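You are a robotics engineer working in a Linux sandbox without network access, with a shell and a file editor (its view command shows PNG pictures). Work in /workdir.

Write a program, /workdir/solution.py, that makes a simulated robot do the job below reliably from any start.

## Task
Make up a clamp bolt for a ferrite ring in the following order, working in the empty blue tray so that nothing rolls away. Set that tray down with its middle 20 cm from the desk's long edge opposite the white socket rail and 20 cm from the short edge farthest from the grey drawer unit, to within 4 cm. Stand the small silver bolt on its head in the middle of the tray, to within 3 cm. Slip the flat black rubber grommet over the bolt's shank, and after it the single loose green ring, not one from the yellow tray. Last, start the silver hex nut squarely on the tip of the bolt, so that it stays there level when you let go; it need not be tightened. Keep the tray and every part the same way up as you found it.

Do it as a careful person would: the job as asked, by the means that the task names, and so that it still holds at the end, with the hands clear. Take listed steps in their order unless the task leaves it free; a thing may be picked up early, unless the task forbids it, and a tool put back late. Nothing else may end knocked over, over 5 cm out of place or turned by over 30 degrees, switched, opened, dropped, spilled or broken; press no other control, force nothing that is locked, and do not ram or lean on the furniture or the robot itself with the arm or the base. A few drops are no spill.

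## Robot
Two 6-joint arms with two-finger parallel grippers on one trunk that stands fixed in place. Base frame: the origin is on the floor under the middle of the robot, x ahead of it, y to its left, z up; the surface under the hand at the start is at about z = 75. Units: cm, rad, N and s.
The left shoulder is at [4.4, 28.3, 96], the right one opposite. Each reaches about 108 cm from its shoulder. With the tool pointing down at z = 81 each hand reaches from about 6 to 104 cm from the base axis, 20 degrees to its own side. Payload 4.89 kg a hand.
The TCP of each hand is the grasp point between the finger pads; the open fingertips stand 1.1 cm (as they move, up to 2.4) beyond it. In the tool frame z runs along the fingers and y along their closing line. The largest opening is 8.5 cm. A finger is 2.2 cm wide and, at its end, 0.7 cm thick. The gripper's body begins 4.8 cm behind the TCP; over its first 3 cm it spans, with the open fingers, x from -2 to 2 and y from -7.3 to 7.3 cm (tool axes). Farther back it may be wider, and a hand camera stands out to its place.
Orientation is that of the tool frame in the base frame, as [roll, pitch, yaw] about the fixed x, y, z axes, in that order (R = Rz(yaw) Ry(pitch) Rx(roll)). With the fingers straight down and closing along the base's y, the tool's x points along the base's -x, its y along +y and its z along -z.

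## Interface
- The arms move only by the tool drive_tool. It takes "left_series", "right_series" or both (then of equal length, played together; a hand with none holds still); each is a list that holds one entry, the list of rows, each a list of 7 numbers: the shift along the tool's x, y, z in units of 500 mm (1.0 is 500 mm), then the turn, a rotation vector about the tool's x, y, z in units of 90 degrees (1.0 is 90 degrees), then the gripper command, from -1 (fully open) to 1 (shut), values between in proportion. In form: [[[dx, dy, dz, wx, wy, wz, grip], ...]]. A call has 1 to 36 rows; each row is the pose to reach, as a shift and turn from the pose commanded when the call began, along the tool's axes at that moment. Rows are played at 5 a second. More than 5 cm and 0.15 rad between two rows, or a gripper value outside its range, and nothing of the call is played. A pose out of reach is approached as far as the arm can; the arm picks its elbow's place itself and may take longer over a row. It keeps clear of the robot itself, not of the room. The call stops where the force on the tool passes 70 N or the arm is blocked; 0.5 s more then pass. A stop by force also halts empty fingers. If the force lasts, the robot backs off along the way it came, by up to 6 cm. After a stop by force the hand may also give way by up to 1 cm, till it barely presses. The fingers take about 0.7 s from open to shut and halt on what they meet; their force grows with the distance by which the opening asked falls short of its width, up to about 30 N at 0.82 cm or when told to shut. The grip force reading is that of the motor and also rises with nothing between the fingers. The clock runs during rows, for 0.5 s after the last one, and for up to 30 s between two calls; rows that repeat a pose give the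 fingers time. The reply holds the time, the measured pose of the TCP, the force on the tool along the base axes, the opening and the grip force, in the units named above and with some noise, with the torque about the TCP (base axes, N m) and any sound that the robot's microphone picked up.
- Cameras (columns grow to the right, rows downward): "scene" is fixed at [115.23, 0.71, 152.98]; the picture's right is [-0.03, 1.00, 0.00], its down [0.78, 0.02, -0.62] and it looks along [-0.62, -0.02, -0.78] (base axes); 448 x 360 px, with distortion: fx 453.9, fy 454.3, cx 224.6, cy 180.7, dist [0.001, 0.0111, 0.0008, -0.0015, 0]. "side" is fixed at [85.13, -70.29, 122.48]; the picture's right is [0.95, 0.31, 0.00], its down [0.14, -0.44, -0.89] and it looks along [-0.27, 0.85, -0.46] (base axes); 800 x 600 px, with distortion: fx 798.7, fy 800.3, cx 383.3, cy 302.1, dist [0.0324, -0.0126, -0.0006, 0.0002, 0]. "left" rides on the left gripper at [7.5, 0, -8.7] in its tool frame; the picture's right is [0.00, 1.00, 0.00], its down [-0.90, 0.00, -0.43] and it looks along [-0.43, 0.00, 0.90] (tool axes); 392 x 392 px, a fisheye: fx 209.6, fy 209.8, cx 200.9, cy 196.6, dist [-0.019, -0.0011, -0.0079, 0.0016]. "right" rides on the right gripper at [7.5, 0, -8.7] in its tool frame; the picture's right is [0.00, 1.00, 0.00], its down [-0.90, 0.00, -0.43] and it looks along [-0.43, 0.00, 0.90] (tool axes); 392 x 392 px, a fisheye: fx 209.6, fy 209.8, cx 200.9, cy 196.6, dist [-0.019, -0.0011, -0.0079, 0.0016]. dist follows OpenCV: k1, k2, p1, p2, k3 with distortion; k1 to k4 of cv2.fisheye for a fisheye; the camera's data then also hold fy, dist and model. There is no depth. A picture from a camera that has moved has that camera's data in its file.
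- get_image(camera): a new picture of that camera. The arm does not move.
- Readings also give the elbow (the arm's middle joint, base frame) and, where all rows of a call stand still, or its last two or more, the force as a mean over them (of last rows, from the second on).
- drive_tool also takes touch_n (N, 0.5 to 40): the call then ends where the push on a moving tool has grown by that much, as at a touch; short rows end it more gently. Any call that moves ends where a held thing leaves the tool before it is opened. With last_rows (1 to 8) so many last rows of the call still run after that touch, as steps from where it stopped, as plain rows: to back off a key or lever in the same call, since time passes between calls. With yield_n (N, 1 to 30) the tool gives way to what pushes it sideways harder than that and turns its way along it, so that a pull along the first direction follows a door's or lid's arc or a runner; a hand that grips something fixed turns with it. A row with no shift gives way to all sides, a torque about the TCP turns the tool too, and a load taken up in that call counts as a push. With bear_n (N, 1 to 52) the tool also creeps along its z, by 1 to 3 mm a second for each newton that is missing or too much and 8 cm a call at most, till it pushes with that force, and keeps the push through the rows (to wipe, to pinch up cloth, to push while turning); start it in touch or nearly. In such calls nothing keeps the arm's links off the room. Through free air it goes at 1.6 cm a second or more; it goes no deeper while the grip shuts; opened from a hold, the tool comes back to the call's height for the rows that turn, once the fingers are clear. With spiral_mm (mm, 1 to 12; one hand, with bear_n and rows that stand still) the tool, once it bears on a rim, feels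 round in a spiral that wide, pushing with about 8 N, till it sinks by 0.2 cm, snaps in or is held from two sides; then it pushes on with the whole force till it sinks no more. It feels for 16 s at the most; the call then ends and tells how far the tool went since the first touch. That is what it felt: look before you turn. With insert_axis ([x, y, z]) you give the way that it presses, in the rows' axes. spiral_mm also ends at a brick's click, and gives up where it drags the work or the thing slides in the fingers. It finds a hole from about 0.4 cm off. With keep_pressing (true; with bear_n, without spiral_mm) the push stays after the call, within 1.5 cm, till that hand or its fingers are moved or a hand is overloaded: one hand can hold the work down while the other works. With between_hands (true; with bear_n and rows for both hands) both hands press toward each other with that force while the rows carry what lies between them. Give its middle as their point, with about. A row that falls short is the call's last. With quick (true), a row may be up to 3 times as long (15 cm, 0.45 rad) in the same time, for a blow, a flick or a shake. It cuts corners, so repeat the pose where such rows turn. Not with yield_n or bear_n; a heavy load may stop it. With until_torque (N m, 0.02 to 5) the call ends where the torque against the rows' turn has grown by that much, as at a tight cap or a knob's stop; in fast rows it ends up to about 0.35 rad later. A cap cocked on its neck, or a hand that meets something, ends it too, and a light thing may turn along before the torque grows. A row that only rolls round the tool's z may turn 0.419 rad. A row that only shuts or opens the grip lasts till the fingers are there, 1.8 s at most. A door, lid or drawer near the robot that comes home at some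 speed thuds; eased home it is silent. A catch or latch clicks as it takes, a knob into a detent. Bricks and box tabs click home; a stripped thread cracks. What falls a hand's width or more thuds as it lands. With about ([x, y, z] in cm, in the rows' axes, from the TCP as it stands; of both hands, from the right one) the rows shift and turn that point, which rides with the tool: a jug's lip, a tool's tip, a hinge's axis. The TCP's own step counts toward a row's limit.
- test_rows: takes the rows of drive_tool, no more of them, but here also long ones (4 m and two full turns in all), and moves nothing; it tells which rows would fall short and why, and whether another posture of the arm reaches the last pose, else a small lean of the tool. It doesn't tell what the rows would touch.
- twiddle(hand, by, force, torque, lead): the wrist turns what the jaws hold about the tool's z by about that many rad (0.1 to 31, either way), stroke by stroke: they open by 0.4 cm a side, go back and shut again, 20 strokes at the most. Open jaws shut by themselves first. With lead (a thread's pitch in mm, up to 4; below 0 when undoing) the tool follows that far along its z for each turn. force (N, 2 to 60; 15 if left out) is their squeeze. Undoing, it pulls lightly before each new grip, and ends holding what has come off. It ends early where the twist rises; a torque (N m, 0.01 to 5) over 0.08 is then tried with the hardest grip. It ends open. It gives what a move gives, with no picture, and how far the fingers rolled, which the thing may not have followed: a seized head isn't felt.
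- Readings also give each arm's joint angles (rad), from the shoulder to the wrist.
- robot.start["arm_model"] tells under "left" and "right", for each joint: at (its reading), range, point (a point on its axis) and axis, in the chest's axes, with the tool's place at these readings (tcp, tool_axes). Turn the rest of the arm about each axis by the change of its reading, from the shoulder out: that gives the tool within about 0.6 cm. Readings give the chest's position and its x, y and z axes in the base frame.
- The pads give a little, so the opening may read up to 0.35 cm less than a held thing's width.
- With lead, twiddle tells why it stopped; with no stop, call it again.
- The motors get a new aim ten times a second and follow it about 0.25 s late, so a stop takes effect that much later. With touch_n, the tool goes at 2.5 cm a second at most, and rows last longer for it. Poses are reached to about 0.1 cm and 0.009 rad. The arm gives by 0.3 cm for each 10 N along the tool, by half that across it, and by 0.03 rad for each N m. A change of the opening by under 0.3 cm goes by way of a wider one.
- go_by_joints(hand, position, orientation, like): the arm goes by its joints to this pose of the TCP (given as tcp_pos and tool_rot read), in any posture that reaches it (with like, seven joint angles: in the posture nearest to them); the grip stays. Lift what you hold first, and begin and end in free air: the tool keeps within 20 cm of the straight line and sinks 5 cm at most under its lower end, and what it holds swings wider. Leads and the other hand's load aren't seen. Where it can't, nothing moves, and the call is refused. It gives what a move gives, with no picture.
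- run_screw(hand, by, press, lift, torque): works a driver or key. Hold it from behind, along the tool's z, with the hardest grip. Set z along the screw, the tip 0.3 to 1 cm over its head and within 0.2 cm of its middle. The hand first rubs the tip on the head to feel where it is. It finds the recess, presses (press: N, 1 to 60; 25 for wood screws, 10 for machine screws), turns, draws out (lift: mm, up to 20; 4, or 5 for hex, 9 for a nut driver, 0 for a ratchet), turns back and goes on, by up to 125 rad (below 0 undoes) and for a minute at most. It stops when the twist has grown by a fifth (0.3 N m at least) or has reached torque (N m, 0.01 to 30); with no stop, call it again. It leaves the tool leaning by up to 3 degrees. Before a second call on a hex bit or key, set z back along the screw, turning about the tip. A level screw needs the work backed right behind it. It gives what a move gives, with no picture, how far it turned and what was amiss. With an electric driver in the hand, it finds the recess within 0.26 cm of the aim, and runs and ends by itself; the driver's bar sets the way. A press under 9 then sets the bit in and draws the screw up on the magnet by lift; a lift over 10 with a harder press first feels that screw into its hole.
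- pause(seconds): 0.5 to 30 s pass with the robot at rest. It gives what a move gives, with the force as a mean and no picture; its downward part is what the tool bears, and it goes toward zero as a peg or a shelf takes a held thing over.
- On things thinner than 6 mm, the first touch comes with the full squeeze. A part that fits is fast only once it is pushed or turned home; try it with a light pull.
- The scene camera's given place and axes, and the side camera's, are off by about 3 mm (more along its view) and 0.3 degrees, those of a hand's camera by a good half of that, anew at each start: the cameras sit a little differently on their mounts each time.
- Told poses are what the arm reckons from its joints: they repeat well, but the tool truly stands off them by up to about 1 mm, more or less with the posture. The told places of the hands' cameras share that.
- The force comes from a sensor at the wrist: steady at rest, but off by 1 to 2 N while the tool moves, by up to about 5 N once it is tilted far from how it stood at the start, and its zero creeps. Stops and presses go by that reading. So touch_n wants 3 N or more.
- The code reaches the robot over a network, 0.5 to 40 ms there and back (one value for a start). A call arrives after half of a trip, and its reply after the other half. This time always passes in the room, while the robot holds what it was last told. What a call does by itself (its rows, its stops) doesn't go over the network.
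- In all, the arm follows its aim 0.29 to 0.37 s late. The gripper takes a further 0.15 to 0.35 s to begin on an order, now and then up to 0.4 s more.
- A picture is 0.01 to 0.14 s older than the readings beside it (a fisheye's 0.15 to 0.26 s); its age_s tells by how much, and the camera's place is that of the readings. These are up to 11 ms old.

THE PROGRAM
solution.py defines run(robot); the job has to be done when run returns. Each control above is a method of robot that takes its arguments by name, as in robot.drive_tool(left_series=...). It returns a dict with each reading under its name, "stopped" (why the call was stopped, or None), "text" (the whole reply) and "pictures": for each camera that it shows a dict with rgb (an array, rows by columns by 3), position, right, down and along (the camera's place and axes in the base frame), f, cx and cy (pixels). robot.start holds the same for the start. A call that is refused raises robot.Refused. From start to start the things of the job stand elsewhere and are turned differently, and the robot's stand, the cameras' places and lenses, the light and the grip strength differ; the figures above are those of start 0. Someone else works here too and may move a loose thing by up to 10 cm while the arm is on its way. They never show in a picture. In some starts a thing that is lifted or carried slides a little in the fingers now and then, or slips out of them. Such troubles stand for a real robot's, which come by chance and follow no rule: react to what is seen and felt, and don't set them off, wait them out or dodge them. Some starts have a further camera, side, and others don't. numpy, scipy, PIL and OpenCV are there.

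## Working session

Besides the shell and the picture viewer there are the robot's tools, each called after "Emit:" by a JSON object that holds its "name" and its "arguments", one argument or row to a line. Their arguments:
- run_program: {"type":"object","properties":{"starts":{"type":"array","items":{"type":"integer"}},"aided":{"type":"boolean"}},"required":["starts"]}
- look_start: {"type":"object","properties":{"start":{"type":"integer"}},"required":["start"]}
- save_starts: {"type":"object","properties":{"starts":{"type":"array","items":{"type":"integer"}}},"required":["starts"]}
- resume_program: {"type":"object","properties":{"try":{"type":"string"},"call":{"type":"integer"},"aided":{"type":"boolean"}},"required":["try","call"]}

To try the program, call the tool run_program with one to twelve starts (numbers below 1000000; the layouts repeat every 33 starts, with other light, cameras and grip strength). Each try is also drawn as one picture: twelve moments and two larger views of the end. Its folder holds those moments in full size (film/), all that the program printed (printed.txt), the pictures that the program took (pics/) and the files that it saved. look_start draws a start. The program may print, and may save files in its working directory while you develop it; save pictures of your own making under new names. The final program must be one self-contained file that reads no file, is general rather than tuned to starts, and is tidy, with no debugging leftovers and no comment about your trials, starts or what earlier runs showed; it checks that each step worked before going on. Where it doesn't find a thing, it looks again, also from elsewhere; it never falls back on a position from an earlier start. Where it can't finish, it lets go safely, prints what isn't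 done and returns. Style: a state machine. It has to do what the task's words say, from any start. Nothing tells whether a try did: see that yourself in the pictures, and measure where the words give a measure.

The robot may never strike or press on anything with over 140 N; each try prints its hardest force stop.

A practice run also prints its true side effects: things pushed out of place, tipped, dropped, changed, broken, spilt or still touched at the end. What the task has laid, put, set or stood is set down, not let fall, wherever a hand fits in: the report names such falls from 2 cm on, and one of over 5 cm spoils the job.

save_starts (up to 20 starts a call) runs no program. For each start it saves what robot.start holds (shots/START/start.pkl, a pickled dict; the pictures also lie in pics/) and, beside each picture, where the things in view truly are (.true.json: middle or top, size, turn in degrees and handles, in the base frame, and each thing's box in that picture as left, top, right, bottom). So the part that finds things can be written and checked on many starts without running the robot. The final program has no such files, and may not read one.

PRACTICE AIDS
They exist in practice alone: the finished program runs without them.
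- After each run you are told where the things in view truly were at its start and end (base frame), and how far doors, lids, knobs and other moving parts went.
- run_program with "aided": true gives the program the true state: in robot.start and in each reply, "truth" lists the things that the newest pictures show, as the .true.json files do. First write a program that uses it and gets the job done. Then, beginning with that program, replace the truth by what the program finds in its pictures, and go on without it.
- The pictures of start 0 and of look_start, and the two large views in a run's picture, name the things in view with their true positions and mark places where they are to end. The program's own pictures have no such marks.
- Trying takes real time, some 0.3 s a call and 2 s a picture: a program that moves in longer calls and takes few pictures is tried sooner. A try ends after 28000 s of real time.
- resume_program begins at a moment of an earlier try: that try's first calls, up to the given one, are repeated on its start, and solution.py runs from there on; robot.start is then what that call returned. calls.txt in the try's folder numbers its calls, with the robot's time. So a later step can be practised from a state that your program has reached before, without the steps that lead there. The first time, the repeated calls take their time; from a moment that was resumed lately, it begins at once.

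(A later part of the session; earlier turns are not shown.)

```bash
cd /workdir; cat src/d_match.py src/e_big.py
```

```text
@dataclass(frozen=True)
class Part:
    kind: str
    xy: np.ndarray
    z: float = DESK_Z  # the level that it stands on
    yaw: float = 0.0  # where a corner of its hexagon points, or the tip of a fallen bolt
    match: float = 0.0  # the share of the picture's detail that its shape explains

    @property
    def corners(self):
        return np.vstack([prism.corners(self.yaw) for prism in SHAPES[self.kind]]) + at(self.xy, self.z)


class Patch:
    """The bit of a picture around some parts. It explains the pixels by the parts' faces,
    each of whatever colour suits best, so that only their outlines count and not the light."""

    FINE = 2

    def __init__(self, view, parts, margin=3):
        self.view = view
        corners = np.vstack([part.corners for part in parts])
        outline = view.project(corners)
        self.low = np.floor(outline.min(0)).astype(int) - margin - 2
        self.size = np.ceil(outline.max(0)).astype(int) + margin + 3 - self.low
        steps = [low + (np.arange(n * self.FINE) + 0.5) / self.FINE - 0.5 for low, n in zip(self.low, self.size)]
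        rays = view.rays(np.stack(np.meshgrid(*steps), -1))
        self.slopes = np.float32(rays[..., :2] / np.minimum(rays[..., 2:], -0.05))
        self.grain = 1.2 * apart(corners.mean(0), view.eye) / view.focal[0] / self.FINE
        hull = np.zeros(self.size[::-1], np.uint8)
        cv2.fillConvexPoly(hull, cv2.convexHull(np.int32(np.round(outline - self.low))), 1)
        pixels = np.stack(np.meshgrid(*map(np.arange, self.size)), -1) + self.low
        self.mask = cv2.distanceTransform(1 - hull, cv2.DIST_L2, 3) <= margin - 0.5
        self.margin = hull == 0
        clear = self.mask & (cv2.remap(view.painted, np.float32(pixels), None, cv2.INTER_NEAREST) == 0)
        if clear.sum() > self.mask.sum() / 2:
            self.mask = clear
        self.places = view.ground(pixels, corners[:, 2].max()) - parts[-1].xy  # from the last part, level with its top
        self.u, self.v = np.meshgrid(*(np.linspace(-1, 1, n, dtype=np.float32) for n in self.size))
        self.ground = [np.ones_like(self.u), self.u, self.v, self.u**2, self.v**2, self.u * self.v]

    def pixels(self, spread=0):
        """The colours under the mask, for each shift of it by up to spread pixels."""
        size = self.size + 2 * spread
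        middle = self.low - spread + (size - 1) / 2
        crop = cv2.getRectSubPix(self.view.rgb, tuple(size.tolist()), tuple(middle.tolist()), patchType=cv2.CV_32F)
        return sliding_window_view((crop / 255) ** 1.4, self.mask.shape, (0, 1))[..., self.mask]

    def faces(self, parts, softness):
        """How much of each pixel each face takes up, found by slicing the parts from the top down."""
        slices = []
        for i, part in enumerate(parts):
            for j, prism in enumerate(SHAPES[part.kind]):
                for z in np.linspace(prism.top, prism.foot, int((prism.top - prism.foot) / 0.18) + 2):
                    slices.append((z, (i, j), part, prism))
        covered, faces = np.zeros(self.slopes.shape[:2], np.float32), {}
        for z, key, part, prism in sorted(slices, key=lambda s: -s[0] - s[2].z):
            xy = self.slopes * np.float32(part.z + z - self.view.eye[2]) + np.float32(self.view.eye[:2] - part.xy)
            radius, depth = np.hypot(xy[..., 0], xy[..., 1]), -prism.outside(xy, part.yaw)
            if prism.hole:
                depth = np.minimum(depth, radius - prism.hole)
            new = np.maximum(np.clip(depth / self.grain + 0.5, 0, 1) - covered, 0)
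            covered += new
            bore = (radius < (prism.radius + prism.hole) / 2) & (prism.hole > 0)
            shares = {"top": new} if z == prism.top else {"wall": new * ~bore, "bore": new * bore}
            if z == prism.foot:
                shares["through"] = (1 - covered) * bore
            for name, share in shares.items():
                if prism.hole or name in ("top", "wall"):
                    faces[*key, name] = faces.get((*key, name), 0) + share
        faces["rest"] = 1 - covered
        size = tuple(self.size.tolist())
        return {k: cv2.resize(blur(f, softness * self.FINE), size, interpolation=cv2.INTER_AREA) for k, f in faces.items()}

    def basis(self, parts, softness=1.0):
        faces = self.faces(parts, softness)
        rest = faces.pop("rest")
        columns = [rest * g for g in self.ground]
        for (_, _, name), share in faces.items():
            columns += [share * g for g in self.ground[:{"top": 3, "wall": 2}.get(name, 1)]]
        return np.stack([c[self.mask] for c in columns], 1).astype(float)

    @staticmethod
    def left_over(pixels, basis):
        gram = basis.T @ basis + 1e-3 * np.eye(basis.shape[1])
        return pixels - pixels @ basis @ np.linalg.solve(gram, basis.T)

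    def misses(self, pixels, parts, softness=1.0):
        """What is left unexplained with the parts and without them."""
        plain = np.stack([g[self.mask] for g in self.ground], 1).astype(float)
        return self.left_over(pixels, self.basis(parts, softness)), self.left_over(pixels, plain)

    def share_explained(self, pixels, parts, softness=1.0):
        miss, detail = ((m**2).sum((-1, -2)) + 1e-4 * m.shape[-1] for m in self.misses(pixels, parts, softness))
        return 1 - miss / detail

    def clearness(self, part):
        """The share explained, counting for less the hues in which the ground varies, as wood does by its grain."""
        misses = self.misses(self.pixels()[0, 0], [part])
        spread, hues = np.linalg.eigh(np.cov(misses[0][:, self.margin[self.mask]]) + 1e-4 * np.eye(3))
        miss, detail = ((spread[0] / spread) @ ((hues.T @ m) ** 2).sum(1) + 3e-5 * m.shape[-1] for m in misses)
        return float(1 - miss / detail)


def search(view, parts, within):
    """Shift the parts together, by up to so many cm, and turn the first, to where they suit the picture best."""
    lead = parts[0]
    place = at(lead.xy, lead.z + 0.4)
    spread = int(np.ceil(within * view.focal[0] / apart(place, view.eye)))
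    yaws = lead.yaw + np.arange({0: 1, 4: 18, 6: 3}[SHAPES[lead.kind][0].sides]) * np.pi / 9
    trials = [[replace(lead, yaw=yaw), *parts[1:]] for yaw in yaws]
    patch = Patch(view, sum(trials, []))
    pixels = patch.pixels(spread)
    scores = np.array([patch.share_explained(pixels, trial) for trial in trials])
    k, dv, du = np.unravel_index(scores.argmax(), scores.shape)
    shift = view.ground(view.project(place) + [du - spread, dv - spread], place[2]) - lead.xy
    return [replace(p, xy=p.xy + shift, match=float(scores.max())) for p in trials[k]]


def refine(view, parts):
    """Fit place and turn to a fraction of a pixel: of the last part, and of those under it as one."""
    patch = Patch(view, parts)
    pixels = patch.pixels()[0, 0]

    def moved(q):
        steps = [q[1:4]] * (len(parts) - 1) + [q[-3:]]
        return [replace(p, xy=p.xy + d[:2], yaw=p.yaw + 2 * d[2]) for p, d in zip(parts, steps)]

    def miss(q):
        return np.append(patch.left_over(pixels, patch.basis(moved(q), 1 + 2 * q[0])), 0.02 * q)

    def slopes(q):
        here = miss(q)
        return np.stack([(miss(q + 0.004 * e) - here) / 0.004 for e in np.eye(len(q))], 1)

    limit = np.array([0.3] + [0.4] * 3 * len(parts[:2]))
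    q = least_squares(miss, 0 * limit, slopes, (-limit, limit), x_scale=0.05, xtol=3e-3, ftol=1e-3, max_nfev=12).x
    match = float(patch.share_explained(pixels, moved(q), 1 + 2 * q[0]))
    return [replace(p, match=match) for p in moved(q)]


def find_tip(view, bolt, ring):
    """The bolt's place, from the end of it that shines in the ring's dark bore."""
    patch = Patch(view, [ring])
    patch.mask = np.linalg.norm(patch.places, axis=-1) < 0.66
    pixels = patch.pixels()[0, 0]

    def miss(xy):
        faces = patch.faces([replace(bolt, xy=xy), ring], 1.0)
        tip, shank, rim = faces[0, 1, "top"], faces[0, 1, "wall"], faces[1, 0, "top"]
        columns = [patch.ground[0], tip, rim, *(shank * g for g in patch.ground[:4])]
        return (patch.left_over(pixels, np.stack([c[patch.mask] for c in columns], 1).astype(float)) ** 2).sum()

    xy = ring.xy
    for step, n in ((0.1, 3), (0.05, 1), (0.025, 1), (0.012, 1)):
        xy = min(xy + step * np.mgrid[-n:n + 1, -n:n + 1].reshape(2, -1).T, key=miss)
    return xy


def find_nut(view, stack):
    """The stack with a nut wherever on top of it one suits best, and how much that adds to the match."""
    def on_top(xy, yaw=0.0):
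        return [*stack, Part("nut", xy, TRAY_FLOOR + SEATS["nut"], yaw)]

    places = stack[0].xy + np.array([xy for xy in 0.25 * np.mgrid[-4:5, -4:5].reshape(2, -1).T if np.hypot(*xy) < 1.1])
    patch = Patch(view, [*stack, *(on_top(xy)[-1] for xy in places)], 1)
    pixels = patch.pixels()[0, 0]
    xy = max(places, key=lambda xy: patch.share_explained(pixels, on_top(xy)))
    yaw = max(np.arange(4) * np.pi / 12, key=lambda yaw: patch.share_explained(pixels, on_top(xy, yaw)))
    parts = refine(view, on_top(xy, yaw))
    with_nut, without = (1 - patch.share_explained(pixels, p) for p in (parts, stack))
    return parts, float(1 - with_nut / without)


def colours(view, part):
    """The colour of a part's top faces and that of its surroundings."""
    patch = Patch(view, [part], 4)
    faces, pixels = patch.faces([part], 1.0), patch.pixels()[0, 0] ** (1 / 1.4)
    top = sum(share for key, share in faces.items() if key[-1] == "top")
    return [pixels @ w / (w.sum() + 1e-9) + 0.02 for w in (top[patch.mask] ** 4, faces["rest"][patch.mask] ** 4)]


def colour_suits(view, part):
    top, rest = colours(view, part)
    red, green, blue = top
    brassy, greenish = (green - blue) / (green + blue), green > 1.08 * max(red, blue)
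    if part.kind == "ring":
        in_yellow_tray = rest[1] > max(0.8 * rest[0], 1.7 * rest[2])
        return greenish and not in_yellow_tray
    if part.kind == "grommet":
        return top.mean() < min(0.62 * rest.mean(), 0.5) and top.max() < 1.6 * top.min() and not greenish
    if part.kind == "spacer":
        return brassy > 0.025 and green < 1.02 * red < 1.5 * green
    if part.kind == "fallen bolt":  # it mirrors what is around it
        return not greenish
    return brassy < 0.07 and top.max() < 1.33 * top.min() and top.mean() > 0.55 * rest.mean()


def identify(view, xy, z, kinds):
    """The kind of part that a spot is likeliest to be. Only what has plain ground around it counts."""
    fits = []
    for kind in kinds:
        part, = search(view, [Part(kind, np.array(xy, float), z)], 1.0)
        if part.match > 0.3 and colour_suits(view, part):
            part, = refine(view, [part])
            fits.append(replace(part, match=Patch(view, [part], 10 if z == DESK_Z else 6).clearness(part)))
    best = max(fits, key=lambda p: p.match, default=None)
    return best if best and best.match > (0.63 if COLOURS.get(best.kind) == "silver" else 0.45) else None


def fit_stack(view, parts):
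    """These parts where a picture shows them one on the other, or None if it doesn't."""
    stack = refine(view, search(view, parts[:3], 1.2))
    if len(parts) == 4:
        stack, gain = find_nut(view, stack)
        return stack if gain > 0.3 and stack[0].match > 0.6 else None
    if stack[0].match < 0.6 or (len(parts) > 1 and not colour_suits(view, stack[-1])):
        return None
    if len(parts) == 3:
        stack[0] = replace(stack[0], xy=find_tip(view, stack[0], stack[2]))
    return stack


@dataclass(frozen=True)
class Frame:
    """A place and a turn on the desk: the desk's near corner, or the tray's middle."""

    xy: np.ndarray
    yaw: float

    def local(self, xy):
        return turned(xy - self.xy, -self.yaw)

    def place(self, local):
        return self.xy + turned(local, self.yaw)


def find_corner(view):
    """The desk's corner that points at the robot, with the desk in its first quadrant."""
    cell, edge = 0.4, 70
    rgb, seen, xy = view.from_above(view.eye[:2] - 50, view.eye[:2] + 50, DESK_Z, cell)
    red, green, _ = np.moveaxis(blur(rgb, 1.0) + 20, -1, 0)
    wood = np.where(seen, np.clip((red - green) / (red + green), -0.05, 0.15), np.nan).astype(np.float32)
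    best = 0.0, None
    for yaw in np.radians(np.arange(-90, 0, 1.0)):
        grid = Frame(view.eye[:2], yaw).place(xy - view.eye[:2])
        index = np.float32((grid - xy[0, 0]) / cell)
        upright = cv2.remap(wood, index[..., 1], index[..., 0], cv2.INTER_LINEAR, borderValue=np.nan)
        steps = [np.nan_to_num(np.roll(upright, -2, axis) - np.roll(upright, 2, axis)) for axis in (0, 1)]
        steps = np.tanh(np.array(steps) / 0.05)
        score = np.minimum(cv2.blur(steps[0], (edge, 3), anchor=(0, 1)), cv2.blur(steps[1], (3, edge), anchor=(1, 0)))
        if score.max() > best[0]:
            best = score.max(), Frame(grid.reshape(-1, 2)[score.argmax()], yaw)
    if best[0] < 0.45:
        return None
    local = best[1].local(xy)
    quadrants = [seen & np.all(np.abs(local - middle) < 6, -1) for middle in ((8, 8), (8, -8), (-8, 8), (-8, -8))]
    desk, *floor = [np.median(wood[q]) for q in quadrants if q.any()]
    return best[1] if len(floor) >= 2 and desk > max(floor) + 0.03 else None


def blue_footprint(view):
    """What looks blue both at the level of the tray's rim and at that of its foot: (blue, seen, places)."""
    blue = seen = True
    for z in (DESK_Z, DESK_Z + TRAY_HEIGHT):
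        rgb, shown, xy = view.from_above(view.eye[:2] - 32, view.eye[:2] + 32, z, 0.1)
        red, green, b = np.moveaxis(np.float32(rgb) + 8, -1, 0)
        blue, seen = blue & shown & (b > 1.25 * red) & (b > 1.1 * green), seen & shown
    return blue, seen, xy


def tray_is_there(view, tray):
    blue, seen, xy = blue_footprint(view)
    beyond = (np.abs(tray.local(xy)) - TRAY_HALF).max(-1)
    inside, outside = seen & (beyond < -0.7), seen & (beyond > 0.7) & (beyond < 2.5)
    return (inside & ~blue).sum() <= 0.25 * inside.sum() and (outside & blue).sum() <= 0.1 * outside.sum()


def blue_patches(view):
    """Broad blue things as (area, Frame, size), the largest first."""
    blue, _, xy = blue_footprint(view)
    disc = cv2.getStructuringElement(cv2.MORPH_ELLIPSE, (21, 21))
    blue = cv2.morphologyEx(np.uint8(blue), cv2.MORPH_CLOSE, np.ones((5, 5), np.uint8))
    patches = []
    for outline in cv2.findContours(cv2.morphologyEx(blue, cv2.MORPH_OPEN, disc), cv2.RETR_EXTERNAL, cv2.CHAIN_APPROX_NONE)[0]:
        middle, size, angle = cv2.minAreaRect(np.float32(xy[outline[:, 0, 1], outline[:, 0, 0]]))
        frame = Frame(np.array(middle), np.radians(angle + 90 * (size[0] < size[1])))
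        patches.append((cv2.contourArea(outline) / 100, frame, np.sort(size)[::-1]))
    return sorted(patches, key=lambda p: -p[0])


def find_tray(view):
    for area, frame, size in blue_patches(view):
        if np.all(np.abs(size - 2 * TRAY_HALF) < 0.8) and area > 0.8 * size.prod():
            return frame
    return None
```

```bash
cd /workdir; cat src/f_arm.py
```

```text
@dataclass(frozen=True)
class Pose:
    """The fingers point down and close across the heading; a tilt leans them along the heading."""

    pos: np.ndarray
    heading: float
    tilt: float = 0.0

    @property
    def axes(self):
        (c, s), (ct, st) = unit(self.heading), unit(self.tilt)
        return np.array([[-ct * c, -s, st * c], [-ct * s, c, st * s], [-st, 0.0, -ct]])

    def shifted(self, xy=(0.0, 0.0), z=0.0):
        return replace(self, pos=self.pos + at(xy, z))

    @staticmethod
    def putting(offset, place, heading, tilt=0.0):
        """The pose that puts a point, given in the tool frame, at a place."""
        return Pose(place - Pose(place, heading, tilt).axes @ offset, heading, tilt)

    @staticmethod
    def gripping(xy, z, heading, tilt, opening):
        """The pose that has the fingers around xy with their lowest, rounded, corner at z."""
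        radius, side = 0.4, np.clip(tilt / 0.1, -1, 1)
        pose = Pose.putting([0.45 * side, 0, fingertip(opening) - radius], at(xy, z + radius), heading, tilt)
        return pose.shifted(z=(FINGER_HALF - radius - 0.45) * abs(np.sin(tilt)))


def turn_between(axes, other):
    return Rotation.from_matrix(axes.T @ other).as_rotvec()


class Arm:
    """One arm with its gripper and its camera."""

    def __init__(self, robot, name):
        self.robot, self.name = robot, name
        model, chest = robot.start["arm_model"][name], np.array(robot.start["chest position"])
        point, axis = np.array(model["point"]), np.array(model["axis"])
        self.base = chest + point[0]
        self.length = sum(np.linalg.norm(np.cross(point[b] - point[a], axis[1])) for a, b in ((1, 3), (3, 4)))
        self.sidestep = (point[5] - point[0]) @ axis[1]
        self.link = abs((point[6] - point[5]) @ axis[5])
        self.hand = abs((model["tcp"] - point[5]) @ axis[6])
        self.asked = FULL_OPENING
        self.load = None  # the opening on the thing that is held
        self.bias = np.zeros(3)  # how far off its camera is told to be, in the tool frame
        self.read(robot.start)
        self.camera = self.in_hand(robot.start["pictures"][name]["position"])

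    def read(self, reply, place=None, frame=None):
        """The arm scatters about its aim. Rows count from that aim, so pose and frame follow the readings only in part."""
        self.tcp = np.array(reply[f"{self.name}_tcp_pos"], float)
        self.axes = Rotation.from_euler("xyz", reply[f"{self.name}_tool_rot"]).as_matrix()
        self.opening = reply[f"{self.name}_width"]
        if place is None or reply["stopped"] or apart(place, self.tcp) > 0.2:
            place, frame = self.tcp, self.axes
        self.frame = frame = frame @ Rotation.from_rotvec(0.3 * turn_between(frame, self.axes)).as_matrix()
        heading, tilt = np.arctan2(-frame[0, 1], frame[1, 1]), np.arctan2(-frame[2, 0], -frame[2, 2])
        self.pose = Pose(place + 0.3 * (self.tcp - place), heading, tilt)

    def in_hand(self, point):
        return (point - self.tcp) @ self.axes

    def wrist(self, pose):
        return pose.pos - self.hand * pose.axes[:, 2] - self.base

    def bearing(self, wrist):
        """The heading of the plane in which the arm bends."""
        return np.arctan2(wrist[1], wrist[0]) - np.arcsin(np.clip(self.sidestep / np.hypot(*wrist[:2]), -1, 1))

    def strain(self, pose):
        """How awkward a pose is for this arm: infinite if out of reach."""
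        wrist, axes = self.wrist(pose), pose.axes
        c, s = unit(self.bearing(wrist))
        x, y, z = axes[:, 2]
        link = np.array([-z * c, -z * s, x * c + y * s])
        link /= np.linalg.norm(link)
        stretch = apart(wrist, self.link * link + self.sidestep * np.array([-s, c, 0])) / self.length
        roll = abs(np.arctan2(axes[:, 1] @ link, -axes[:, 0] @ link))
        return 0.5 * stretch + 0.03 * roll if 0.3 < stretch < 0.97 and roll < 2.8 else np.inf

    def can_roll(self, poses):
        """Whether the wrist gets from each of these headings to the next by the short way."""
        rolls = [wrap(p.heading - self.bearing(self.wrist(p))) for p in poses]
        return max(np.abs(rolls)) < 2.7 and np.all(np.abs(np.diff(rolls)) < np.pi)

    def path(self, goal, step):
        """Poses up to the goal. The wrist goes straight and never rolls through its limit."""
        ends = self.pose, goal
        wrists = [self.wrist(p) for p in ends]
        rolls = [wrap(p.heading - self.bearing(w)) for p, w in zip(ends, wrists)]
        turn = abs(rolls[1] + self.bearing(wrists[1]) - rolls[0] - self.bearing(wrists[0]))
        lean = abs(goal.tilt - self.pose.tilt)
        length = apart(*wrists) + self.hand * (lean + turn * max(abs(p.tilt) for p in ends))
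        count = int(np.ceil(max(length / step, (np.hypot(turn, lean) + 0.3 * apart(*wrists) / 50) / 0.13, 1)))
        first, last = ([*w[:2], p.pos[2], r, p.tilt] for w, p, r in zip(wrists, ends, rolls))
        poses = []
        for *wrist, z, roll, tilt in np.linspace(first, last, count + 1)[1:]:
            heading = self.bearing(wrist) + roll
            poses.append(Pose(at(self.base[:2] + wrist + self.hand * np.sin(tilt) * unit(heading), z), heading, tilt))
        return poses

    def drive(self, places, frames=None, openings=None, **options):
        """Play these rows in one call; tells why the robot stopped it, if it did."""
        frames = frames or [self.frame] * len(places)
        openings = [self.asked] * len(places) if openings is None else openings
        self.asked = openings[-1]
        rows = np.array([
            [*(place - self.pose.pos) @ self.frame / 50, *turn_between(self.frame, frame) / (np.pi / 2),
             1 - 2 * opening / FULL_OPENING]
            for place, frame, opening in zip(places, frames, openings)]).tolist()
        try:
            reply = self.robot.drive_tool(**{f"{self.name}_series": [rows]}, **options)
        except self.robot.Refused as refusal:
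            raise Setback(f"the move was refused: {refusal}") from refusal
        self.read(reply, places[-1], frames[-1])
        if self.load and (self.opening < self.load - min(0.25, 0.6 * self.load) or "left the tool" in str(reply["stopped"])):
            self.load = None
            raise Setback("the load slipped out of the fingers")
        return reply["stopped"]

    def move(self, goal, step=4.5):
        while True:
            poses = self.path(goal, step)
            rows = poses[:33] + poses[:33][-1:] * 3
            stopped = self.drive([p.pos for p in rows], [p.axes for p in rows])
            if stopped or apart(self.pose.pos, rows[-1].pos) > 1.0:
                raise Setback(f"the {self.name} arm did not get there: {stopped or 'out of reach'}")
            if len(poses) <= 33:
                return

    def travel(self, goal, opening=FULL_OPENING):
        """Take the empty hand somewhere, well above the things on the desk."""
        clear = DESK_Z + 8.0
        if self.pose.pos[2] < clear - 1:
            self.move(self.pose.shifted(z=clear - self.pose.pos[2]))
        self.asked = opening
        if goal.pos[2] < clear - 1:
            self.move(goal.shifted(z=clear - goal.pos[2]))
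        self.move(goal)

    def settle(self, goal, offset):
        """Come down to a pose again and again till a point of the load, given in the tool frame, is right in place."""
        for attempt in range(8):
            if attempt:
                self.move(goal.shifted(z=0.3))
            self.move(goal)
            if apart((self.tcp + self.axes @ offset)[:2], (goal.pos + goal.axes @ offset)[:2]) < 0.03:
                return

    def lower(self, z, beyond=0.6):
        """Go slowly straight down to a height, and a little beyond, till something is touched.
        Returns how far above that height the touch was, or None if there was none."""
        height = np.inf
        for _ in range(4):
            depth = self.pose.pos[2] - z + beyond
            depths = np.linspace(0, depth, int(np.clip(depth / 0.06, 1, 36)) + 1)[1:]
            if not self.drive([self.pose.shifted(z=-d).pos for d in depths], touch_n=4):
                return None
            before, height = height, self.tcp[2] - z
            if height < 0.2 or before - height < 0.1:
                break
        return height

    def close(self, width):
        """Grip a thing of about this width; tells whether that is what the fingers met.
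        They close by small steps, as a light part would jump and sit askew if they struck it."""
        steps = np.arange(max(width - 0.6, 0.0), self.asked - 0.3, 0.33)[::-1]
        openings = np.append(np.repeat(steps, 4), [steps[-1]] * 4)[-36:]
        self.drive([self.pose.pos] * len(openings), openings=openings)
        self.load = self.opening if max(width - 0.25, 0.1) < self.opening < width + 0.25 else None
        return self.load is not None

    def release(self, gap=1.0):
        self.asked, self.load = min(self.opening + gap, FULL_OPENING), None
        self.drive([self.pose.pos] * 7)

    def park(self):
        self.travel(Pose(np.array([45.0, 1.25 * self.base[1], DESK_Z + 23]), 0.0))

    def look(self):
        picture = self.robot.get_image(camera=self.name)["pictures"][self.name]
        return View(picture, self.tcp, self.axes, self.opening, self.bias)
```

```bash
cd /workdir; sed -n 1,300p src/g_job.py
```

```text
HEADINGS = np.radians(np.arange(0, 360, 10))
TILTS = np.array([0.0, -0.1, 0.1, -0.2, 0.2, -0.3, 0.3, -0.4, 0.4, -0.5, 0.5, -0.6])


@dataclass(frozen=True)
class Grip:
    """A way to take hold of a thing."""

    arm: Arm
    heading: float
    width: float
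    tilt: float = 0.0
    along: float = 0.0  # how far the fingers stand off the thing's middle, along the heading
    turns: tuple = (0.0,)  # the hand grips once at each of these turns from the heading

    @property
    def opening(self):
        return max(self.width, 1.0) + 1.2

    def pose(self, xy, z, opening, turn=0.0):
        return Pose.gripping(xy + self.along * unit(self.heading), z, self.heading + turn, self.tilt, opening)

    def poses(self, part):
        poses = [self.pose(part.xy, part.z, self.opening, turn) for turn in self.turns]
        return [*poses, poses[0].shifted(z=6)]

    def room(self, xy, obstacles):
        """The gap between the fingers and the nearest obstacle."""
        lean, gap = TRAY_HEIGHT * np.tan(self.tilt), np.inf
        for turn in np.unique(np.linspace(min(self.turns), max(self.turns), 7)):
            along, across = (turned(obstacles - xy, -self.heading - turn) - [self.along, 0]).T
            past = np.maximum(along - max(-lean, 0), -along - max(lean, 0)) - FINGER_HALF
            aside = np.maximum(np.abs(across) - self.opening / 2 - FINGER_THICK, self.width / 2 - np.abs(across))
            gap = np.hypot(np.maximum(past, 0), np.maximum(aside, 0)).min(initial=gap)
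        return gap

    def hindrance(self, xy, obstacles):
        """How much obstacles are in the way of the fingers and of the camera."""
        along, across = turned(obstacles - xy, -self.heading).T
        hidden = np.any((along > -2.2) & (along < 0) & (np.abs(across) < 0.8))
        room = self.room(xy, obstacles)
        return 2 * max(1.2 - room, 0) ** 2 + 3 * (room < 0.12) + hidden


def ways_to_grip(part):
    """The headings at which a part can be gripped, each with the width that the pads meet."""
    width = GRIPS[part.kind][0]
    if part.kind == "fallen bolt":
        return [(part.yaw + k * np.pi / 2, 2.05 if k % 2 else width) for k in range(4)]
    if part.kind == "nut":  # flats first; a nut that is gripped askew turns itself square
        return [(part.yaw + (k + 0.5) * np.pi / 3, width) for k in range(6)]
    return [(heading, width) for heading in HEADINGS]


def tray_walls(tray):
    steps = np.linspace(-1, 1, 41)
    return tray.place((TRAY_HALF - TRAY_SKIN / 2) * [p for s in steps for p in ((s, -1), (s, 1), (-1, s), (1, s))])


@dataclass(frozen=True)
class Hold:
    """Something in the fingers."""

    kind: str
    offset: np.ndarray  # the middle of its foot, in the tool frame
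    turn: float = 0.0  # its yaw from the hand's heading


class State(Enum):
    FIND_DESK = auto()
    SURVEY = auto()
    SET_TRAY = auto()
    STAND_BOLT = auto()
    ADD_GROMMET = auto()
    ADD_RING = auto()
    START_NUT = auto()
    TAKE_OFF_NUT = auto()
    INSPECT = auto()
    LET_GO = auto()
    DONE = auto()
    GIVE_UP = auto()


MIDDLE = [(0.0, 0.0)]
ASIDE = [(way * x, 0.0) for way in (-1, 1) for x in (3.7, 3.9, 4.1, 4.3)]  # places in the tray beside the stack
BUILD = [State.STAND_BOLT, State.ADD_GROMMET, State.ADD_RING, State.START_NUT, State.DONE]


class Job:
    """The state machine. Each state's method returns the next state; a Setback leads to LET_GO."""

    TRIES = 10

    def __init__(self, robot):
        self.arms = [Arm(robot, "right"), Arm(robot, "left")]
        self.arm = None  # the one at work
        self.tries = Counter()
        self.corner = None
        self.tray = None  # while it stands at its goal
        self.tray_leads = []
        self.spots = []
        self.stack = []
        self.fitter = None  # the arm that builds the stack
        self.axis = None  # the bolt's place
        self.hold = None

    def run(self):
        handlers = {
            State.FIND_DESK: self.find_desk,
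            State.SURVEY: self.survey,
            State.SET_TRAY: self.set_tray,
            State.STAND_BOLT: self.stand_bolt,
            State.ADD_GROMMET: lambda: self.mount("grommet"),
            State.ADD_RING: lambda: self.mount("ring"),
            State.START_NUT: lambda: self.mount("nut"),
            State.TAKE_OFF_NUT: self.take_off_nut,
            State.INSPECT: self.inspect,
            State.LET_GO: self.let_go,
        }
        state = State.FIND_DESK
        while state in handlers:
            self.tries[state] += 1
            if self.tries[state] > self.TRIES * (5 if state in (State.INSPECT, State.LET_GO) else 1):
                print(f"Giving up at {state.name}.")
                state = State.GIVE_UP
                break
            try:
                state = handlers[state]()
            except Setback as setback:
                print(f"{state.name}: {setback}")
                state = State.LET_GO
        self.finish(state)

    # Places

    def on_desk(self, xy):
        local = self.corner.local(xy)
        return np.all((local > 0) & (local < DESK_SIZE), -1)

    def in_tray(self, xy, inset=0.3):
        return np.all(np.abs(self.tray.local(xy)) < TRAY_HALF - inset, -1)

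    def level(self, xy):
        return TRAY_FLOOR if self.tray and self.in_tray(xy, 0.0) else DESK_Z

    def within_reach(self, xy):
        return min(apart(xy, arm.base[:2]) for arm in self.arms) < 104

    def fixtures(self):
        """The outlines of the tray and of the stack."""
        return np.vstack([tray_walls(self.tray), *(part.corners[:, :2] for part in self.stack)])

    def use(self, arm):
        if arm is not self.arm:
            for other in [self.arm] if self.arm else self.arms:
                if other is not arm:
                    other.park()
            self.arm = arm

    def easiest(self, options, needed=True):
        """Of options (cost, arm, poses, result), the result of the cheapest whose poses are all within reach."""
        best, choice = np.inf, None
        for cost, arm, poses, result in options:
            cost += 0.1 * (arm is not self.arm)
            if cost < best:
                cost += max(arm.strain(p) for p in poses) + 0.02 * abs(wrap(poses[0].heading - arm.pose.heading))
                if cost < best:
                    best, choice = cost, result
        if needed and choice is None:
            raise Setback("it is out of reach")
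        return choice

    # Looking

    def look_at(self, xy, distance, slants, headings=HEADINGS):
        """A picture in which this place is at one of these slants from the way that the fingers point."""
        def options():
            for tilt, slant, heading, arm in product(TILTS, slants, headings, self.arms):
                ray = distance * np.array([-np.sin(slant), 0, np.cos(slant)])
                pose = Pose.putting(arm.camera + ray, at(xy, DESK_Z), heading, tilt)
                yield abs(tilt) + 0.7 * max(tilt, 0) + 0.3 * (slant < 0), arm, [pose], (arm, pose)

        arm, pose = self.easiest(options())
        self.use(arm)
        arm.travel(pose)
        return arm.look()

    def look_closely(self, xy):
        """A picture that shows a place a little from the side, and not from behind the tray's wall or the stack."""
        fixture = min(self.fixtures() - xy, key=np.linalg.norm)
        if np.linalg.norm(fixture) < 2.5:
            return self.look_at(xy, 17, [0.35], np.arctan2(*fixture[::-1]) + np.linspace(-0.5, 0.5, 5))
        return self.look_at(xy, 17, [0.35, -0.27])

    def uncluttered(self, view, z):
        """A view of a loose part on this level, with the tray or the stack painted over."""
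        if z == DESK_Z:
            return view.without(np.vstack([at(tray_walls(self.tray), z + rise) for rise in (0, TRAY_HEIGHT)]))
        return view.without(np.vstack([part.corners for part in self.stack])) if self.stack else view

    def spots_in(self, view):
        """The spots in a view, and the obstacles on the desk."""
        if not self.tray:
            return find_spots(view, self.on_desk)
        outside, obstacles = find_spots(self.uncluttered(view, DESK_Z), self.on_desk)
        inside, _ = find_spots(self.uncluttered(view, TRAY_FLOOR), self.in_tray)
        return [s for s in outside if not self.in_tray(s.xy)] + [replace(s, colour=None) for s in inside], obstacles

    def scan(self, shift=0.0):
        """Look over all of the desk that is within reach."""
        self.spots, self.tray_leads = [], []
        for row, across in enumerate(np.arange(12.0, DESK_SIZE[0], 20) + shift):
            for along in (np.arange(12.0, DESK_SIZE[1], 21) + shift)[::-1 if row % 2 else 1]:
                xy = self.corner.place([across, along])
                if self.within_reach(xy):
                    view = self.look_at(xy, 28, [0.15])
                    self.spots += self.spots_in(view)[0]
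                    self.tray_leads += [(area, frame.xy) for area, frame, _ in blue_patches(view)
                                        if 20 < area < 200 and self.on_desk(frame.xy)]

    def best_lead(self, colour, tried):
        """The place with the clearest spots of this colour, and how clear they are."""
        spots = [s for s in self.spots if s.colour in (colour, None) and self.within_reach(s.xy)
                 and all(apart(s.xy, xy) > 1.2 for xy in tried)]
        scores = [s.weight / 100 + sum(sorted(t.weight for t in spots if apart(s.xy, t.xy) < 1.3)[-2:]) / 2 for s in spots]
        return (spots[np.argmax(scores)].xy, max(scores)) if spots else (None, 0.0)

    def locate(self, *kinds):
        """A loose part of one of these kinds and the obstacles around it, from a close look."""
        for least, shift in ((0.55, 0.0), (0.3, 9.0), (0.05, None)):
            tried = []
            for _ in range(7):
                xy, score = self.best_lead(COLOURS[kinds[0]], tried)
                if score < least:
                    break
                view = self.look_closely(xy)
                spots, obstacles = self.spots_in(view)
                self.spots = [s for s in self.spots if apart(s.xy, xy) > 2.5]
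                self.spots += [replace(s, weight=1.5 * s.weight) for s in spots if apart(s.xy, xy) < 13]
                seed = min((s.xy for s in spots if apart(s.xy, xy) < 2.0), key=lambda p: apart(p, xy), default=xy)
                z = self.level(seed)
                part = identify(self.uncluttered(view, z), seed, z, {*kinds, *(("spacer", *SEATS) if z == DESK_Z else ())})
                if part and part.kind in kinds:
                    distances = np.linalg.norm(obstacles - part.xy, axis=1)
                    size = np.linalg.norm(part.corners[:, :2] - part.xy, axis=1).max()
                    obstacles = obstacles[(distances > size + 1.2) & (distances < 9) & (z == DESK_Z)]
                    return part, np.vstack([obstacles, self.fixtures()])
                tried.append(xy)
            if shift is not None:
                self.scan(shift)
        raise Setback(f"the {kinds[0]} is nowhere to be seen")

    def locate_tray(self):
        for shift in (9.0, None):
            for _, xy in sorted(self.tray_leads, key=lambda lead: -lead[0])[:3]:
                for _ in range(2):
                    view = self.look_at(xy, 25, [0.1])
                    tray, patches = find_tray(view), blue_patches(view)
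                    if tray:
                        self.tray_leads = [(np.inf, tray.xy)]
                        return tray, view
                    xy = patches[0][1].xy if patches else xy
            if shift is not None:
                self.scan(shift)
        raise Setback("the tray is nowhere to be seen")

    def measure(self, part):
        """Where a loose part, or the bolt of the stack, stands now, by a new picture from where the hand is."""
        view = self.arm.look()
        if self.stack and part is self.stack[0]:
            parts = self.stack
        else:
            view, parts = self.uncluttered(view, part.z), [part]
        found = refine(view, search(view, parts, 0.7))[0]
        if found.match < 0.5 or not (len(parts) > 1 or colour_suits(view, found)):
            raise Setback(f"the {part.kind} is no longer where it was")
        return found

    def opposite_views(self, xy, headings):
        """Two pictures of a place from opposite sides, so that the camera's error cancels."""
        place, arm = at(xy, DESK_Z + 5.2), self.fitter
        heading = self.easiest((0, arm, [Pose(place, h), Pose(place, h + np.pi)], h) for h in headings)
        self.use(arm)
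        arm.travel(Pose(place, heading))
        first = arm.look()
        arm.move(Pose(place, heading + np.pi))
        return first, arm.look()

    def sight(self, views, parts):
        """Where these parts stand by two opposite views, or None if the views don't show them as a stack."""
        first, second = fits = [fit_stack(view, parts) for view in views]
        if not all(fits) or apart(first[-1].xy, second[-1].xy) > 0.9:
            return None
        if len(parts) < 3:
            self.fitter.bias = self.fitter.bias + at(second[-1].xy - first[-1].xy, 0) / 2 @ self.fitter.axes
        return [replace(a, xy=(a.xy + b.xy) / 2) for a, b in zip(first, second)]

    def find_stack(self, view):
        """The stack as it stands now: its top part may be missing, and it may have been moved."""
        ahead = np.cos(2 * HEADINGS) > 0.7
```

```bash
cd /workdir; sed -n 301,600p src/g_job.py
```

```text
        others = [s.xy for s in find_spots(view, self.in_tray)[0] if apart(s.xy, self.axis) > 1.0]
        places = [self.axis, *sorted(others, key=lambda xy: apart(xy, self.axis))[:3]]
        for headings, xy in product((HEADINGS[ahead], HEADINGS[ahead] + np.pi / 2), places):
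            views = self.opposite_views(xy, headings)
            parts = [replace(part, xy=part.xy - self.axis + xy) for part in self.stack]
            stack = self.sight(views, parts) or (len(parts) > 1 and self.sight(views, parts[:-1]))
            if stack:
                return stack
        return []

    # Handling

    def any_grip(self, part, obstacles):
        """The easiest grip on a part, with upright fingers if they reach that far."""
        stances = [(tilt, 0.0) for tilt in TILTS] + [(0.0, along) for along in (-0.35, 0.35, -0.7, 0.7)]
        grips = (Grip(arm, heading, width, tilt, along)
                 for (tilt, along), (heading, width), arm in product(stances, ways_to_grip(part), self.arms))
        return self.easiest(
            (0.7 * (g.tilt != 0) + abs(g.tilt) + max(g.tilt, 0) + 1.5 * g.along**2 + 0.3 * g.width
             + g.hindrance(part.xy, obstacles), g.arm, g.poses(part), g) for g in grips)

    def centring_grip(self, part, obstacles):
        """Upright grips of the fitter from different sides, which leave a part right between the fingers.
        None where they are out of reach or have no room."""
        grips = (Grip(self.fitter, heading, width, turns=tuple(way * np.radians(GRIP_TURNS[part.kind])))
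                 for (heading, width), way in product(ways_to_grip(part), (1, -1)))
        return self.easiest(((g.hindrance(part.xy, obstacles), g.arm, g.poses(part), g) for g in grips
                             if g.room(part.xy, obstacles) > 0.2 and g.arm.can_roll(g.poses(part))), needed=False)

    def raising_grip(self, bolt):
        """The slanting grip on the shank of a bolt that lies in the tray, or None if there is no room for it."""
        grips = (Grip(arm, bolt.yaw, GRIPS["bolt"][0], RAISING_TILTS[0], 0.3) for arm in self.arms)
        return self.easiest(((0, g.arm, g.poses(bolt), g) for g in grips
                             if bolt.z == TRAY_FLOOR and g.room(bolt.xy, self.fixtures()) > 0.8), needed=False)

    def pick(self, part, grip, height=None):
        """Grip a part where it stands, with the fingertips this high above its foot. Returns its place."""
        arm, height = grip.arm, height or GRIPS[part.kind][1]
        self.use(arm)
        arm.travel(grip.pose(part.xy, part.z + HOVER, grip.opening), grip.opening + 2.5)
        xy = self.measure(part).xy
        pose = grip.pose(xy, part.z, grip.opening)
        arm.asked = grip.opening
        arm.move(pose.shifted(z=2.6))
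        ground = arm.lower(pose.pos[2])
        if ground is None or ground > 0.3:
            raise Setback(f"the fingers did not get down beside the {part.kind}")
        for turn in grip.turns:
            if arm.load:
                arm.release(grip.opening - grip.width)
            pose = grip.pose(xy, part.z + ground + height, grip.width, turn)
            arm.move(pose.shifted(z=0.3))
            arm.move(pose)
            if not arm.close(grip.width):
                raise Setback(f"the fingers closed on {arm.opening:.2f} cm, not on the {part.kind}")
            offset = arm.in_hand(at(xy, part.z + ground)) * [1, 0, 1]
            xy = (arm.tcp + arm.axes @ offset)[:2]
        self.spots = [s for s in self.spots if apart(s.xy, part.xy) > 2.0]
        self.hold = Hold(part.kind, offset, part.yaw - arm.pose.heading)
        return xy

    def carry(self, xy, heading, tilt):
        """Lift the load just clear of the tray's rim and take it slowly to above a place."""
        arm, hold = self.arm, self.hold
        pose = Pose.putting(hold.offset, at(xy, DESK_Z + GRIPS[hold.kind][2]), heading, tilt)
        arm.move(arm.pose.shifted(z=max(pose.pos[2] - arm.pose.pos[2], 0.3)), 0.8)
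        arm.move(pose, 1.2)

    def lower_load(self, z):
        """Lower the load onto a level. Returns how far above that it came to bear."""
        arm = self.arm
        touch = arm.lower(z - (arm.axes @ self.hold.offset)[2])
        if touch is None:
            raise Setback(f"nothing bears the {self.hold.kind}")
        return touch

    def leave(self):
        self.arm.release()
        self.hold = None
        self.arm.move(self.arm.pose.shifted(z=HOVER), 1.0)

    def put_in_tray(self, places, headings=HEADINGS, tilt=None):
        """Set the load down on the tray's floor, at whichever place leaves most room."""
        arm, hold, obstacles = self.arm, self.hold, self.fixtures()
        tilt = arm.pose.tilt if tilt is None else tilt

        def options():
            for xy, heading in product(self.tray.place(places), headings):
                pose = Pose.putting(hold.offset, at(xy, TRAY_FLOOR), heading, tilt)
                room = Grip(arm, heading, arm.opening, tilt, -hold.offset[0] * np.cos(tilt)).room(xy, obstacles)
                cost = 2 * max(1.2 - room, 0) ** 2 - np.linalg.norm(obstacles - xy, axis=1).min()
                yield cost, arm, [pose, pose.shifted(z=HOVER)], (xy, heading)

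        xy, heading = self.easiest(options())
        self.carry(xy, heading, tilt)
        self.lower_load(TRAY_FLOOR)
        self.leave()
        if hold.kind == "bolt":
            self.stack, self.axis = [Part("bolt", xy, TRAY_FLOOR)], xy
        else:
            self.spots.append(Spot(xy, COLOURS[hold.kind], 3.0))

    def centre_bolt(self):
        """Let the fingers centre the bolt, which tells its place more exactly than the camera can."""
        bolt = self.stack[0]
        grip = self.centring_grip(bolt, tray_walls(self.tray))
        if not grip:
            raise Setback("there is no room around the bolt")
        self.axis = self.pick(bolt, grip, 0.2 + SEATS[list(SEATS)[len(self.stack)]])
        self.stack = [replace(part, xy=self.axis) for part in self.stack]
        self.leave()

    def add_to_stack(self):
        """Count the load as part of the stack, till the next inspection shows whether it is."""
        hold = self.hold
        self.stack.append(Part(hold.kind, self.axis, TRAY_FLOOR + SEATS[hold.kind], self.arm.pose.heading + hold.turn))

    # States

    def find_desk(self):
        for xy in ((50, -8), (45, 5), (45, -22), (62, -5), (35, -8)):
            self.corner = find_corner(self.look_at(xy, 29, [0.15], [0.0]))
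            if self.corner:
                return State.SURVEY
        raise Setback("the desk's corner is nowhere to be seen")

    def survey(self):
        self.scan()
        return State.SET_TRAY

    def set_tray(self):
        goal, (width, height, _) = self.corner.place(TRAY_GOAL), GRIPS["tray"]
        obstacles = self.spots_in(self.look_at(goal, 24, [0.1]))[1]
        tray, view = self.locate_tray()
        obstacles = np.vstack([obstacles, self.spots_in(view)[1]])
        obstacles = obstacles[np.any(np.abs(tray.local(obstacles)) > TRAY_HALF + 1.5, -1)]

        def grips():
            for tilt, side, along, flip, arm in product(TILTS, range(4), (0, -3, 3), (0, np.pi), self.arms):
                outward, wall = unit(side * np.pi / 2), side * np.pi / 2 + np.pi / 2
                xy = tray.place(outward * (TRAY_HALF - TRAY_SKIN / 2) + along * unit(wall))
                grip = Grip(arm, tray.yaw + wall + flip, width, tilt)
                pose = grip.pose(xy, DESK_Z + height, width)
                cost = abs(tilt) + 0.15 * apart(xy, tray.xy) + 2 * max(1.2 - grip.room(xy, obstacles), 0) ** 2
                yield cost, arm, [pose, pose.shifted(z=6)], (arm, pose)

        arm, pose = self.easiest(grips())
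        offset = (at(tray.xy, DESK_Z) - pose.pos) @ pose.axes

        def places():
            near = obstacles[np.linalg.norm(obstacles - goal, axis=1) < 15]
            for shift, turn in product([(0, 0)] + [r * unit(a) for r in (1.1, 2.2) for a in HEADINGS[::3]], HEADINGS):
                place = Frame(goal + shift, tray.yaw + turn)
                room = np.linalg.norm(np.maximum(np.abs(place.local(near)) - TRAY_HALF, 0), axis=1).min(initial=9)
                there = Pose.putting(offset, at(place.xy, DESK_Z), pose.heading + turn, pose.tilt)
                if room > 0.3:
                    cost = 0.2 * np.hypot(*shift) + 0.2 * max(3.5 - room, 0) ** 2
                    yield cost, arm, [there, there.shifted(z=6)], (place.xy, there.heading)

        xy, heading = self.easiest(places())
        self.use(arm)
        arm.travel(pose.shifted(z=2.5), 2.2)
        if not tray_is_there(arm.look(), tray):
            raise Setback("the tray is no longer where it was")
        if arm.lower(pose.pos[2], 0.0) is not None:
            raise Setback("the fingers did not get down astride the tray's wall")
        if not arm.close(width):
            raise Setback("the fingers missed the tray's wall")
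        self.hold = Hold("tray", offset)
        self.tray_leads = [(np.inf, xy), (200, (tray.xy + xy) / 2), (199, tray.xy)]
        self.carry(xy, heading, pose.tilt)
        self.lower_load(DESK_Z)
        self.leave()
        return State.INSPECT

    def stand_bolt(self):
        """Stand the bolt in the middle of the tray. A fallen one is laid there first, and then raised."""
        bolt, obstacles = self.locate("bolt", *["fallen bolt"][:self.tries[State.STAND_BOLT] - 1])
        raising = bolt.kind == "fallen bolt" and self.raising_grip(bolt)
        xy = self.pick(bolt, raising or self.any_grip(bolt, obstacles))
        if bolt.kind == "bolt":
            self.put_in_tray(MIDDLE)
        elif raising:
            self.hold = Hold("bolt", self.arm.in_hand(at(xy - unit(bolt.yaw), bolt.z + 0.5)))
            self.put_in_tray(MIDDLE, tilt=RAISING_TILTS[1])
        else:
            laid = replace(bolt, xy=self.tray.xy, z=TRAY_FLOOR)
            self.put_in_tray(MIDDLE, [h for h in HEADINGS if all(
                self.raising_grip(replace(laid, yaw=h + self.hold.turn + error)) for error in (-0.2, 0.2))])
        return State.INSPECT

    def mount(self, kind):
        """Put a part onto the bolt. One that can't be centred where it lies is brought to a clear place first."""
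        part, obstacles = self.locate(kind)
        grip = self.centring_grip(part, obstacles)
        if not grip or apart(part.xy, self.axis) < 3.4:
            self.pick(part, self.any_grip(part, obstacles))
            self.put_in_tray(ASIDE)
            return State.INSPECT
        if kind != "nut":
            self.centre_bolt()
        self.pick(part, grip)
        arm, offset, over_tip = self.arm, self.hold.offset, at(self.axis, TRAY_FLOOR + SEATS["nut"] + 0.35)
        pose = self.easiest((0, arm, [p], p) for p in (Pose.putting(offset, over_tip, heading) for heading in HEADINGS))
        self.carry(self.axis, pose.heading, 0.0)
        arm.settle(pose, offset)
        if not -0.25 < self.lower_load(TRAY_FLOOR + SEATS[kind]) < 0.8 * SHAPES[kind][0].top:
            raise Setback(f"the {kind} did not come down onto its seat")
        self.add_to_stack()
        self.leave()
        return State.INSPECT

    def take_off_nut(self):
        """Lift off a nut that doesn't sit squarely, for another try."""
        nut, arm = self.stack.pop(), self.fitter
        self.spots.append(Spot(nut.xy, COLOURS["nut"], 3.0))
        grips = (Grip(arm, heading, 1.08) for heading, _ in ways_to_grip(nut))
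        grip = self.easiest((abs((nut.xy - self.axis) @ unit(g.heading + np.pi / 2)), arm, g.poses(nut), g) for g in grips)
        pose = grip.pose(nut.xy, nut.z + 0.08, grip.width)
        arm.travel(pose.shifted(z=1.0), grip.opening)
        if arm.lower(pose.pos[2], 0.0) is not None or not arm.close(grip.width):
            self.stack.append(nut)
            raise Setback("the fingers missed the nut")
        self.hold = Hold("nut", arm.in_hand(at(nut.xy, nut.z)) * [1, 0, 1])
        self.put_in_tray(ASIDE)
        return State.INSPECT

    def inspect(self):
        """See how far the job has come."""
        self.tray = None
        tray, view = self.locate_tray()
        if apart(self.corner.local(tray.xy), TRAY_GOAL) > 3.0:
            return State.SET_TRAY
        self.tray = tray
        self.fitter = self.fitter or min(self.arms, key=lambda arm: apart(arm.base[:2], tray.xy))
        if not self.stack:
            return State.STAND_BOLT
        before, self.stack = self.stack, self.find_stack(view)
        count = len(self.stack)
        if count < len(before):
            self.spots.append(Spot(self.axis, None, 2.0))
        if count == 4:  # the nut hides the bolt
            shift = self.stack[2].xy - before[2].xy
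            self.axis = self.axis + shift * (np.linalg.norm(shift) > 0.25)
            return State.DONE if apart(self.stack[3].xy, self.axis) < 0.14 else State.TAKE_OFF_NUT
        if count:  # the camera overrules the fingers only where the two clearly differ
            shift = self.stack[0].xy - self.axis
            self.axis = self.axis + shift * np.interp(np.linalg.norm(shift), [0.12, 0.2], [0.2, 1.0])
        if count == 1 and apart(self.axis, tray.xy) > 1.2:
            self.stack = []
            self.spots.append(Spot(self.axis, None, 3.0))
        return BUILD[len(self.stack)]

    def let_go(self):
        """Set down whatever is held, clear of the stack, and take the hand away."""
        arm, hold = self.arm, self.hold
        if hold and not arm.load:
            self.spots.append(Spot(arm.tcp[:2], COLOURS.get(hold.kind, ""), 3.0))
            if self.stack and hold.kind in list(SEATS)[len(self.stack):] and apart(arm.tcp[:2], self.axis) < 5:
                self.add_to_stack()
        elif hold and self.stack and hold.kind in list(SEATS)[1:]:
            self.put_in_tray(ASIDE)
            return State.INSPECT
        elif hold:
            arm.lower(DESK_Z + 2.0)
        self.leave()
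        return State.INSPECT if self.corner else State.FIND_DESK

    def finish(self, state):
        try:
            if self.arm.load:
                self.arm.lower(DESK_Z + 2.0)
                self.leave()
            self.arm.park()
        except Setback as setback:
            print(f"The hand could not be taken away: {setback}")
        if state is not State.DONE:
            print("Not done:", ", ".join(["tray", *SEATS][min(len(self.stack), 3) + 1 if self.tray else 0:]))


def run(robot):
    Job(robot).run()
```

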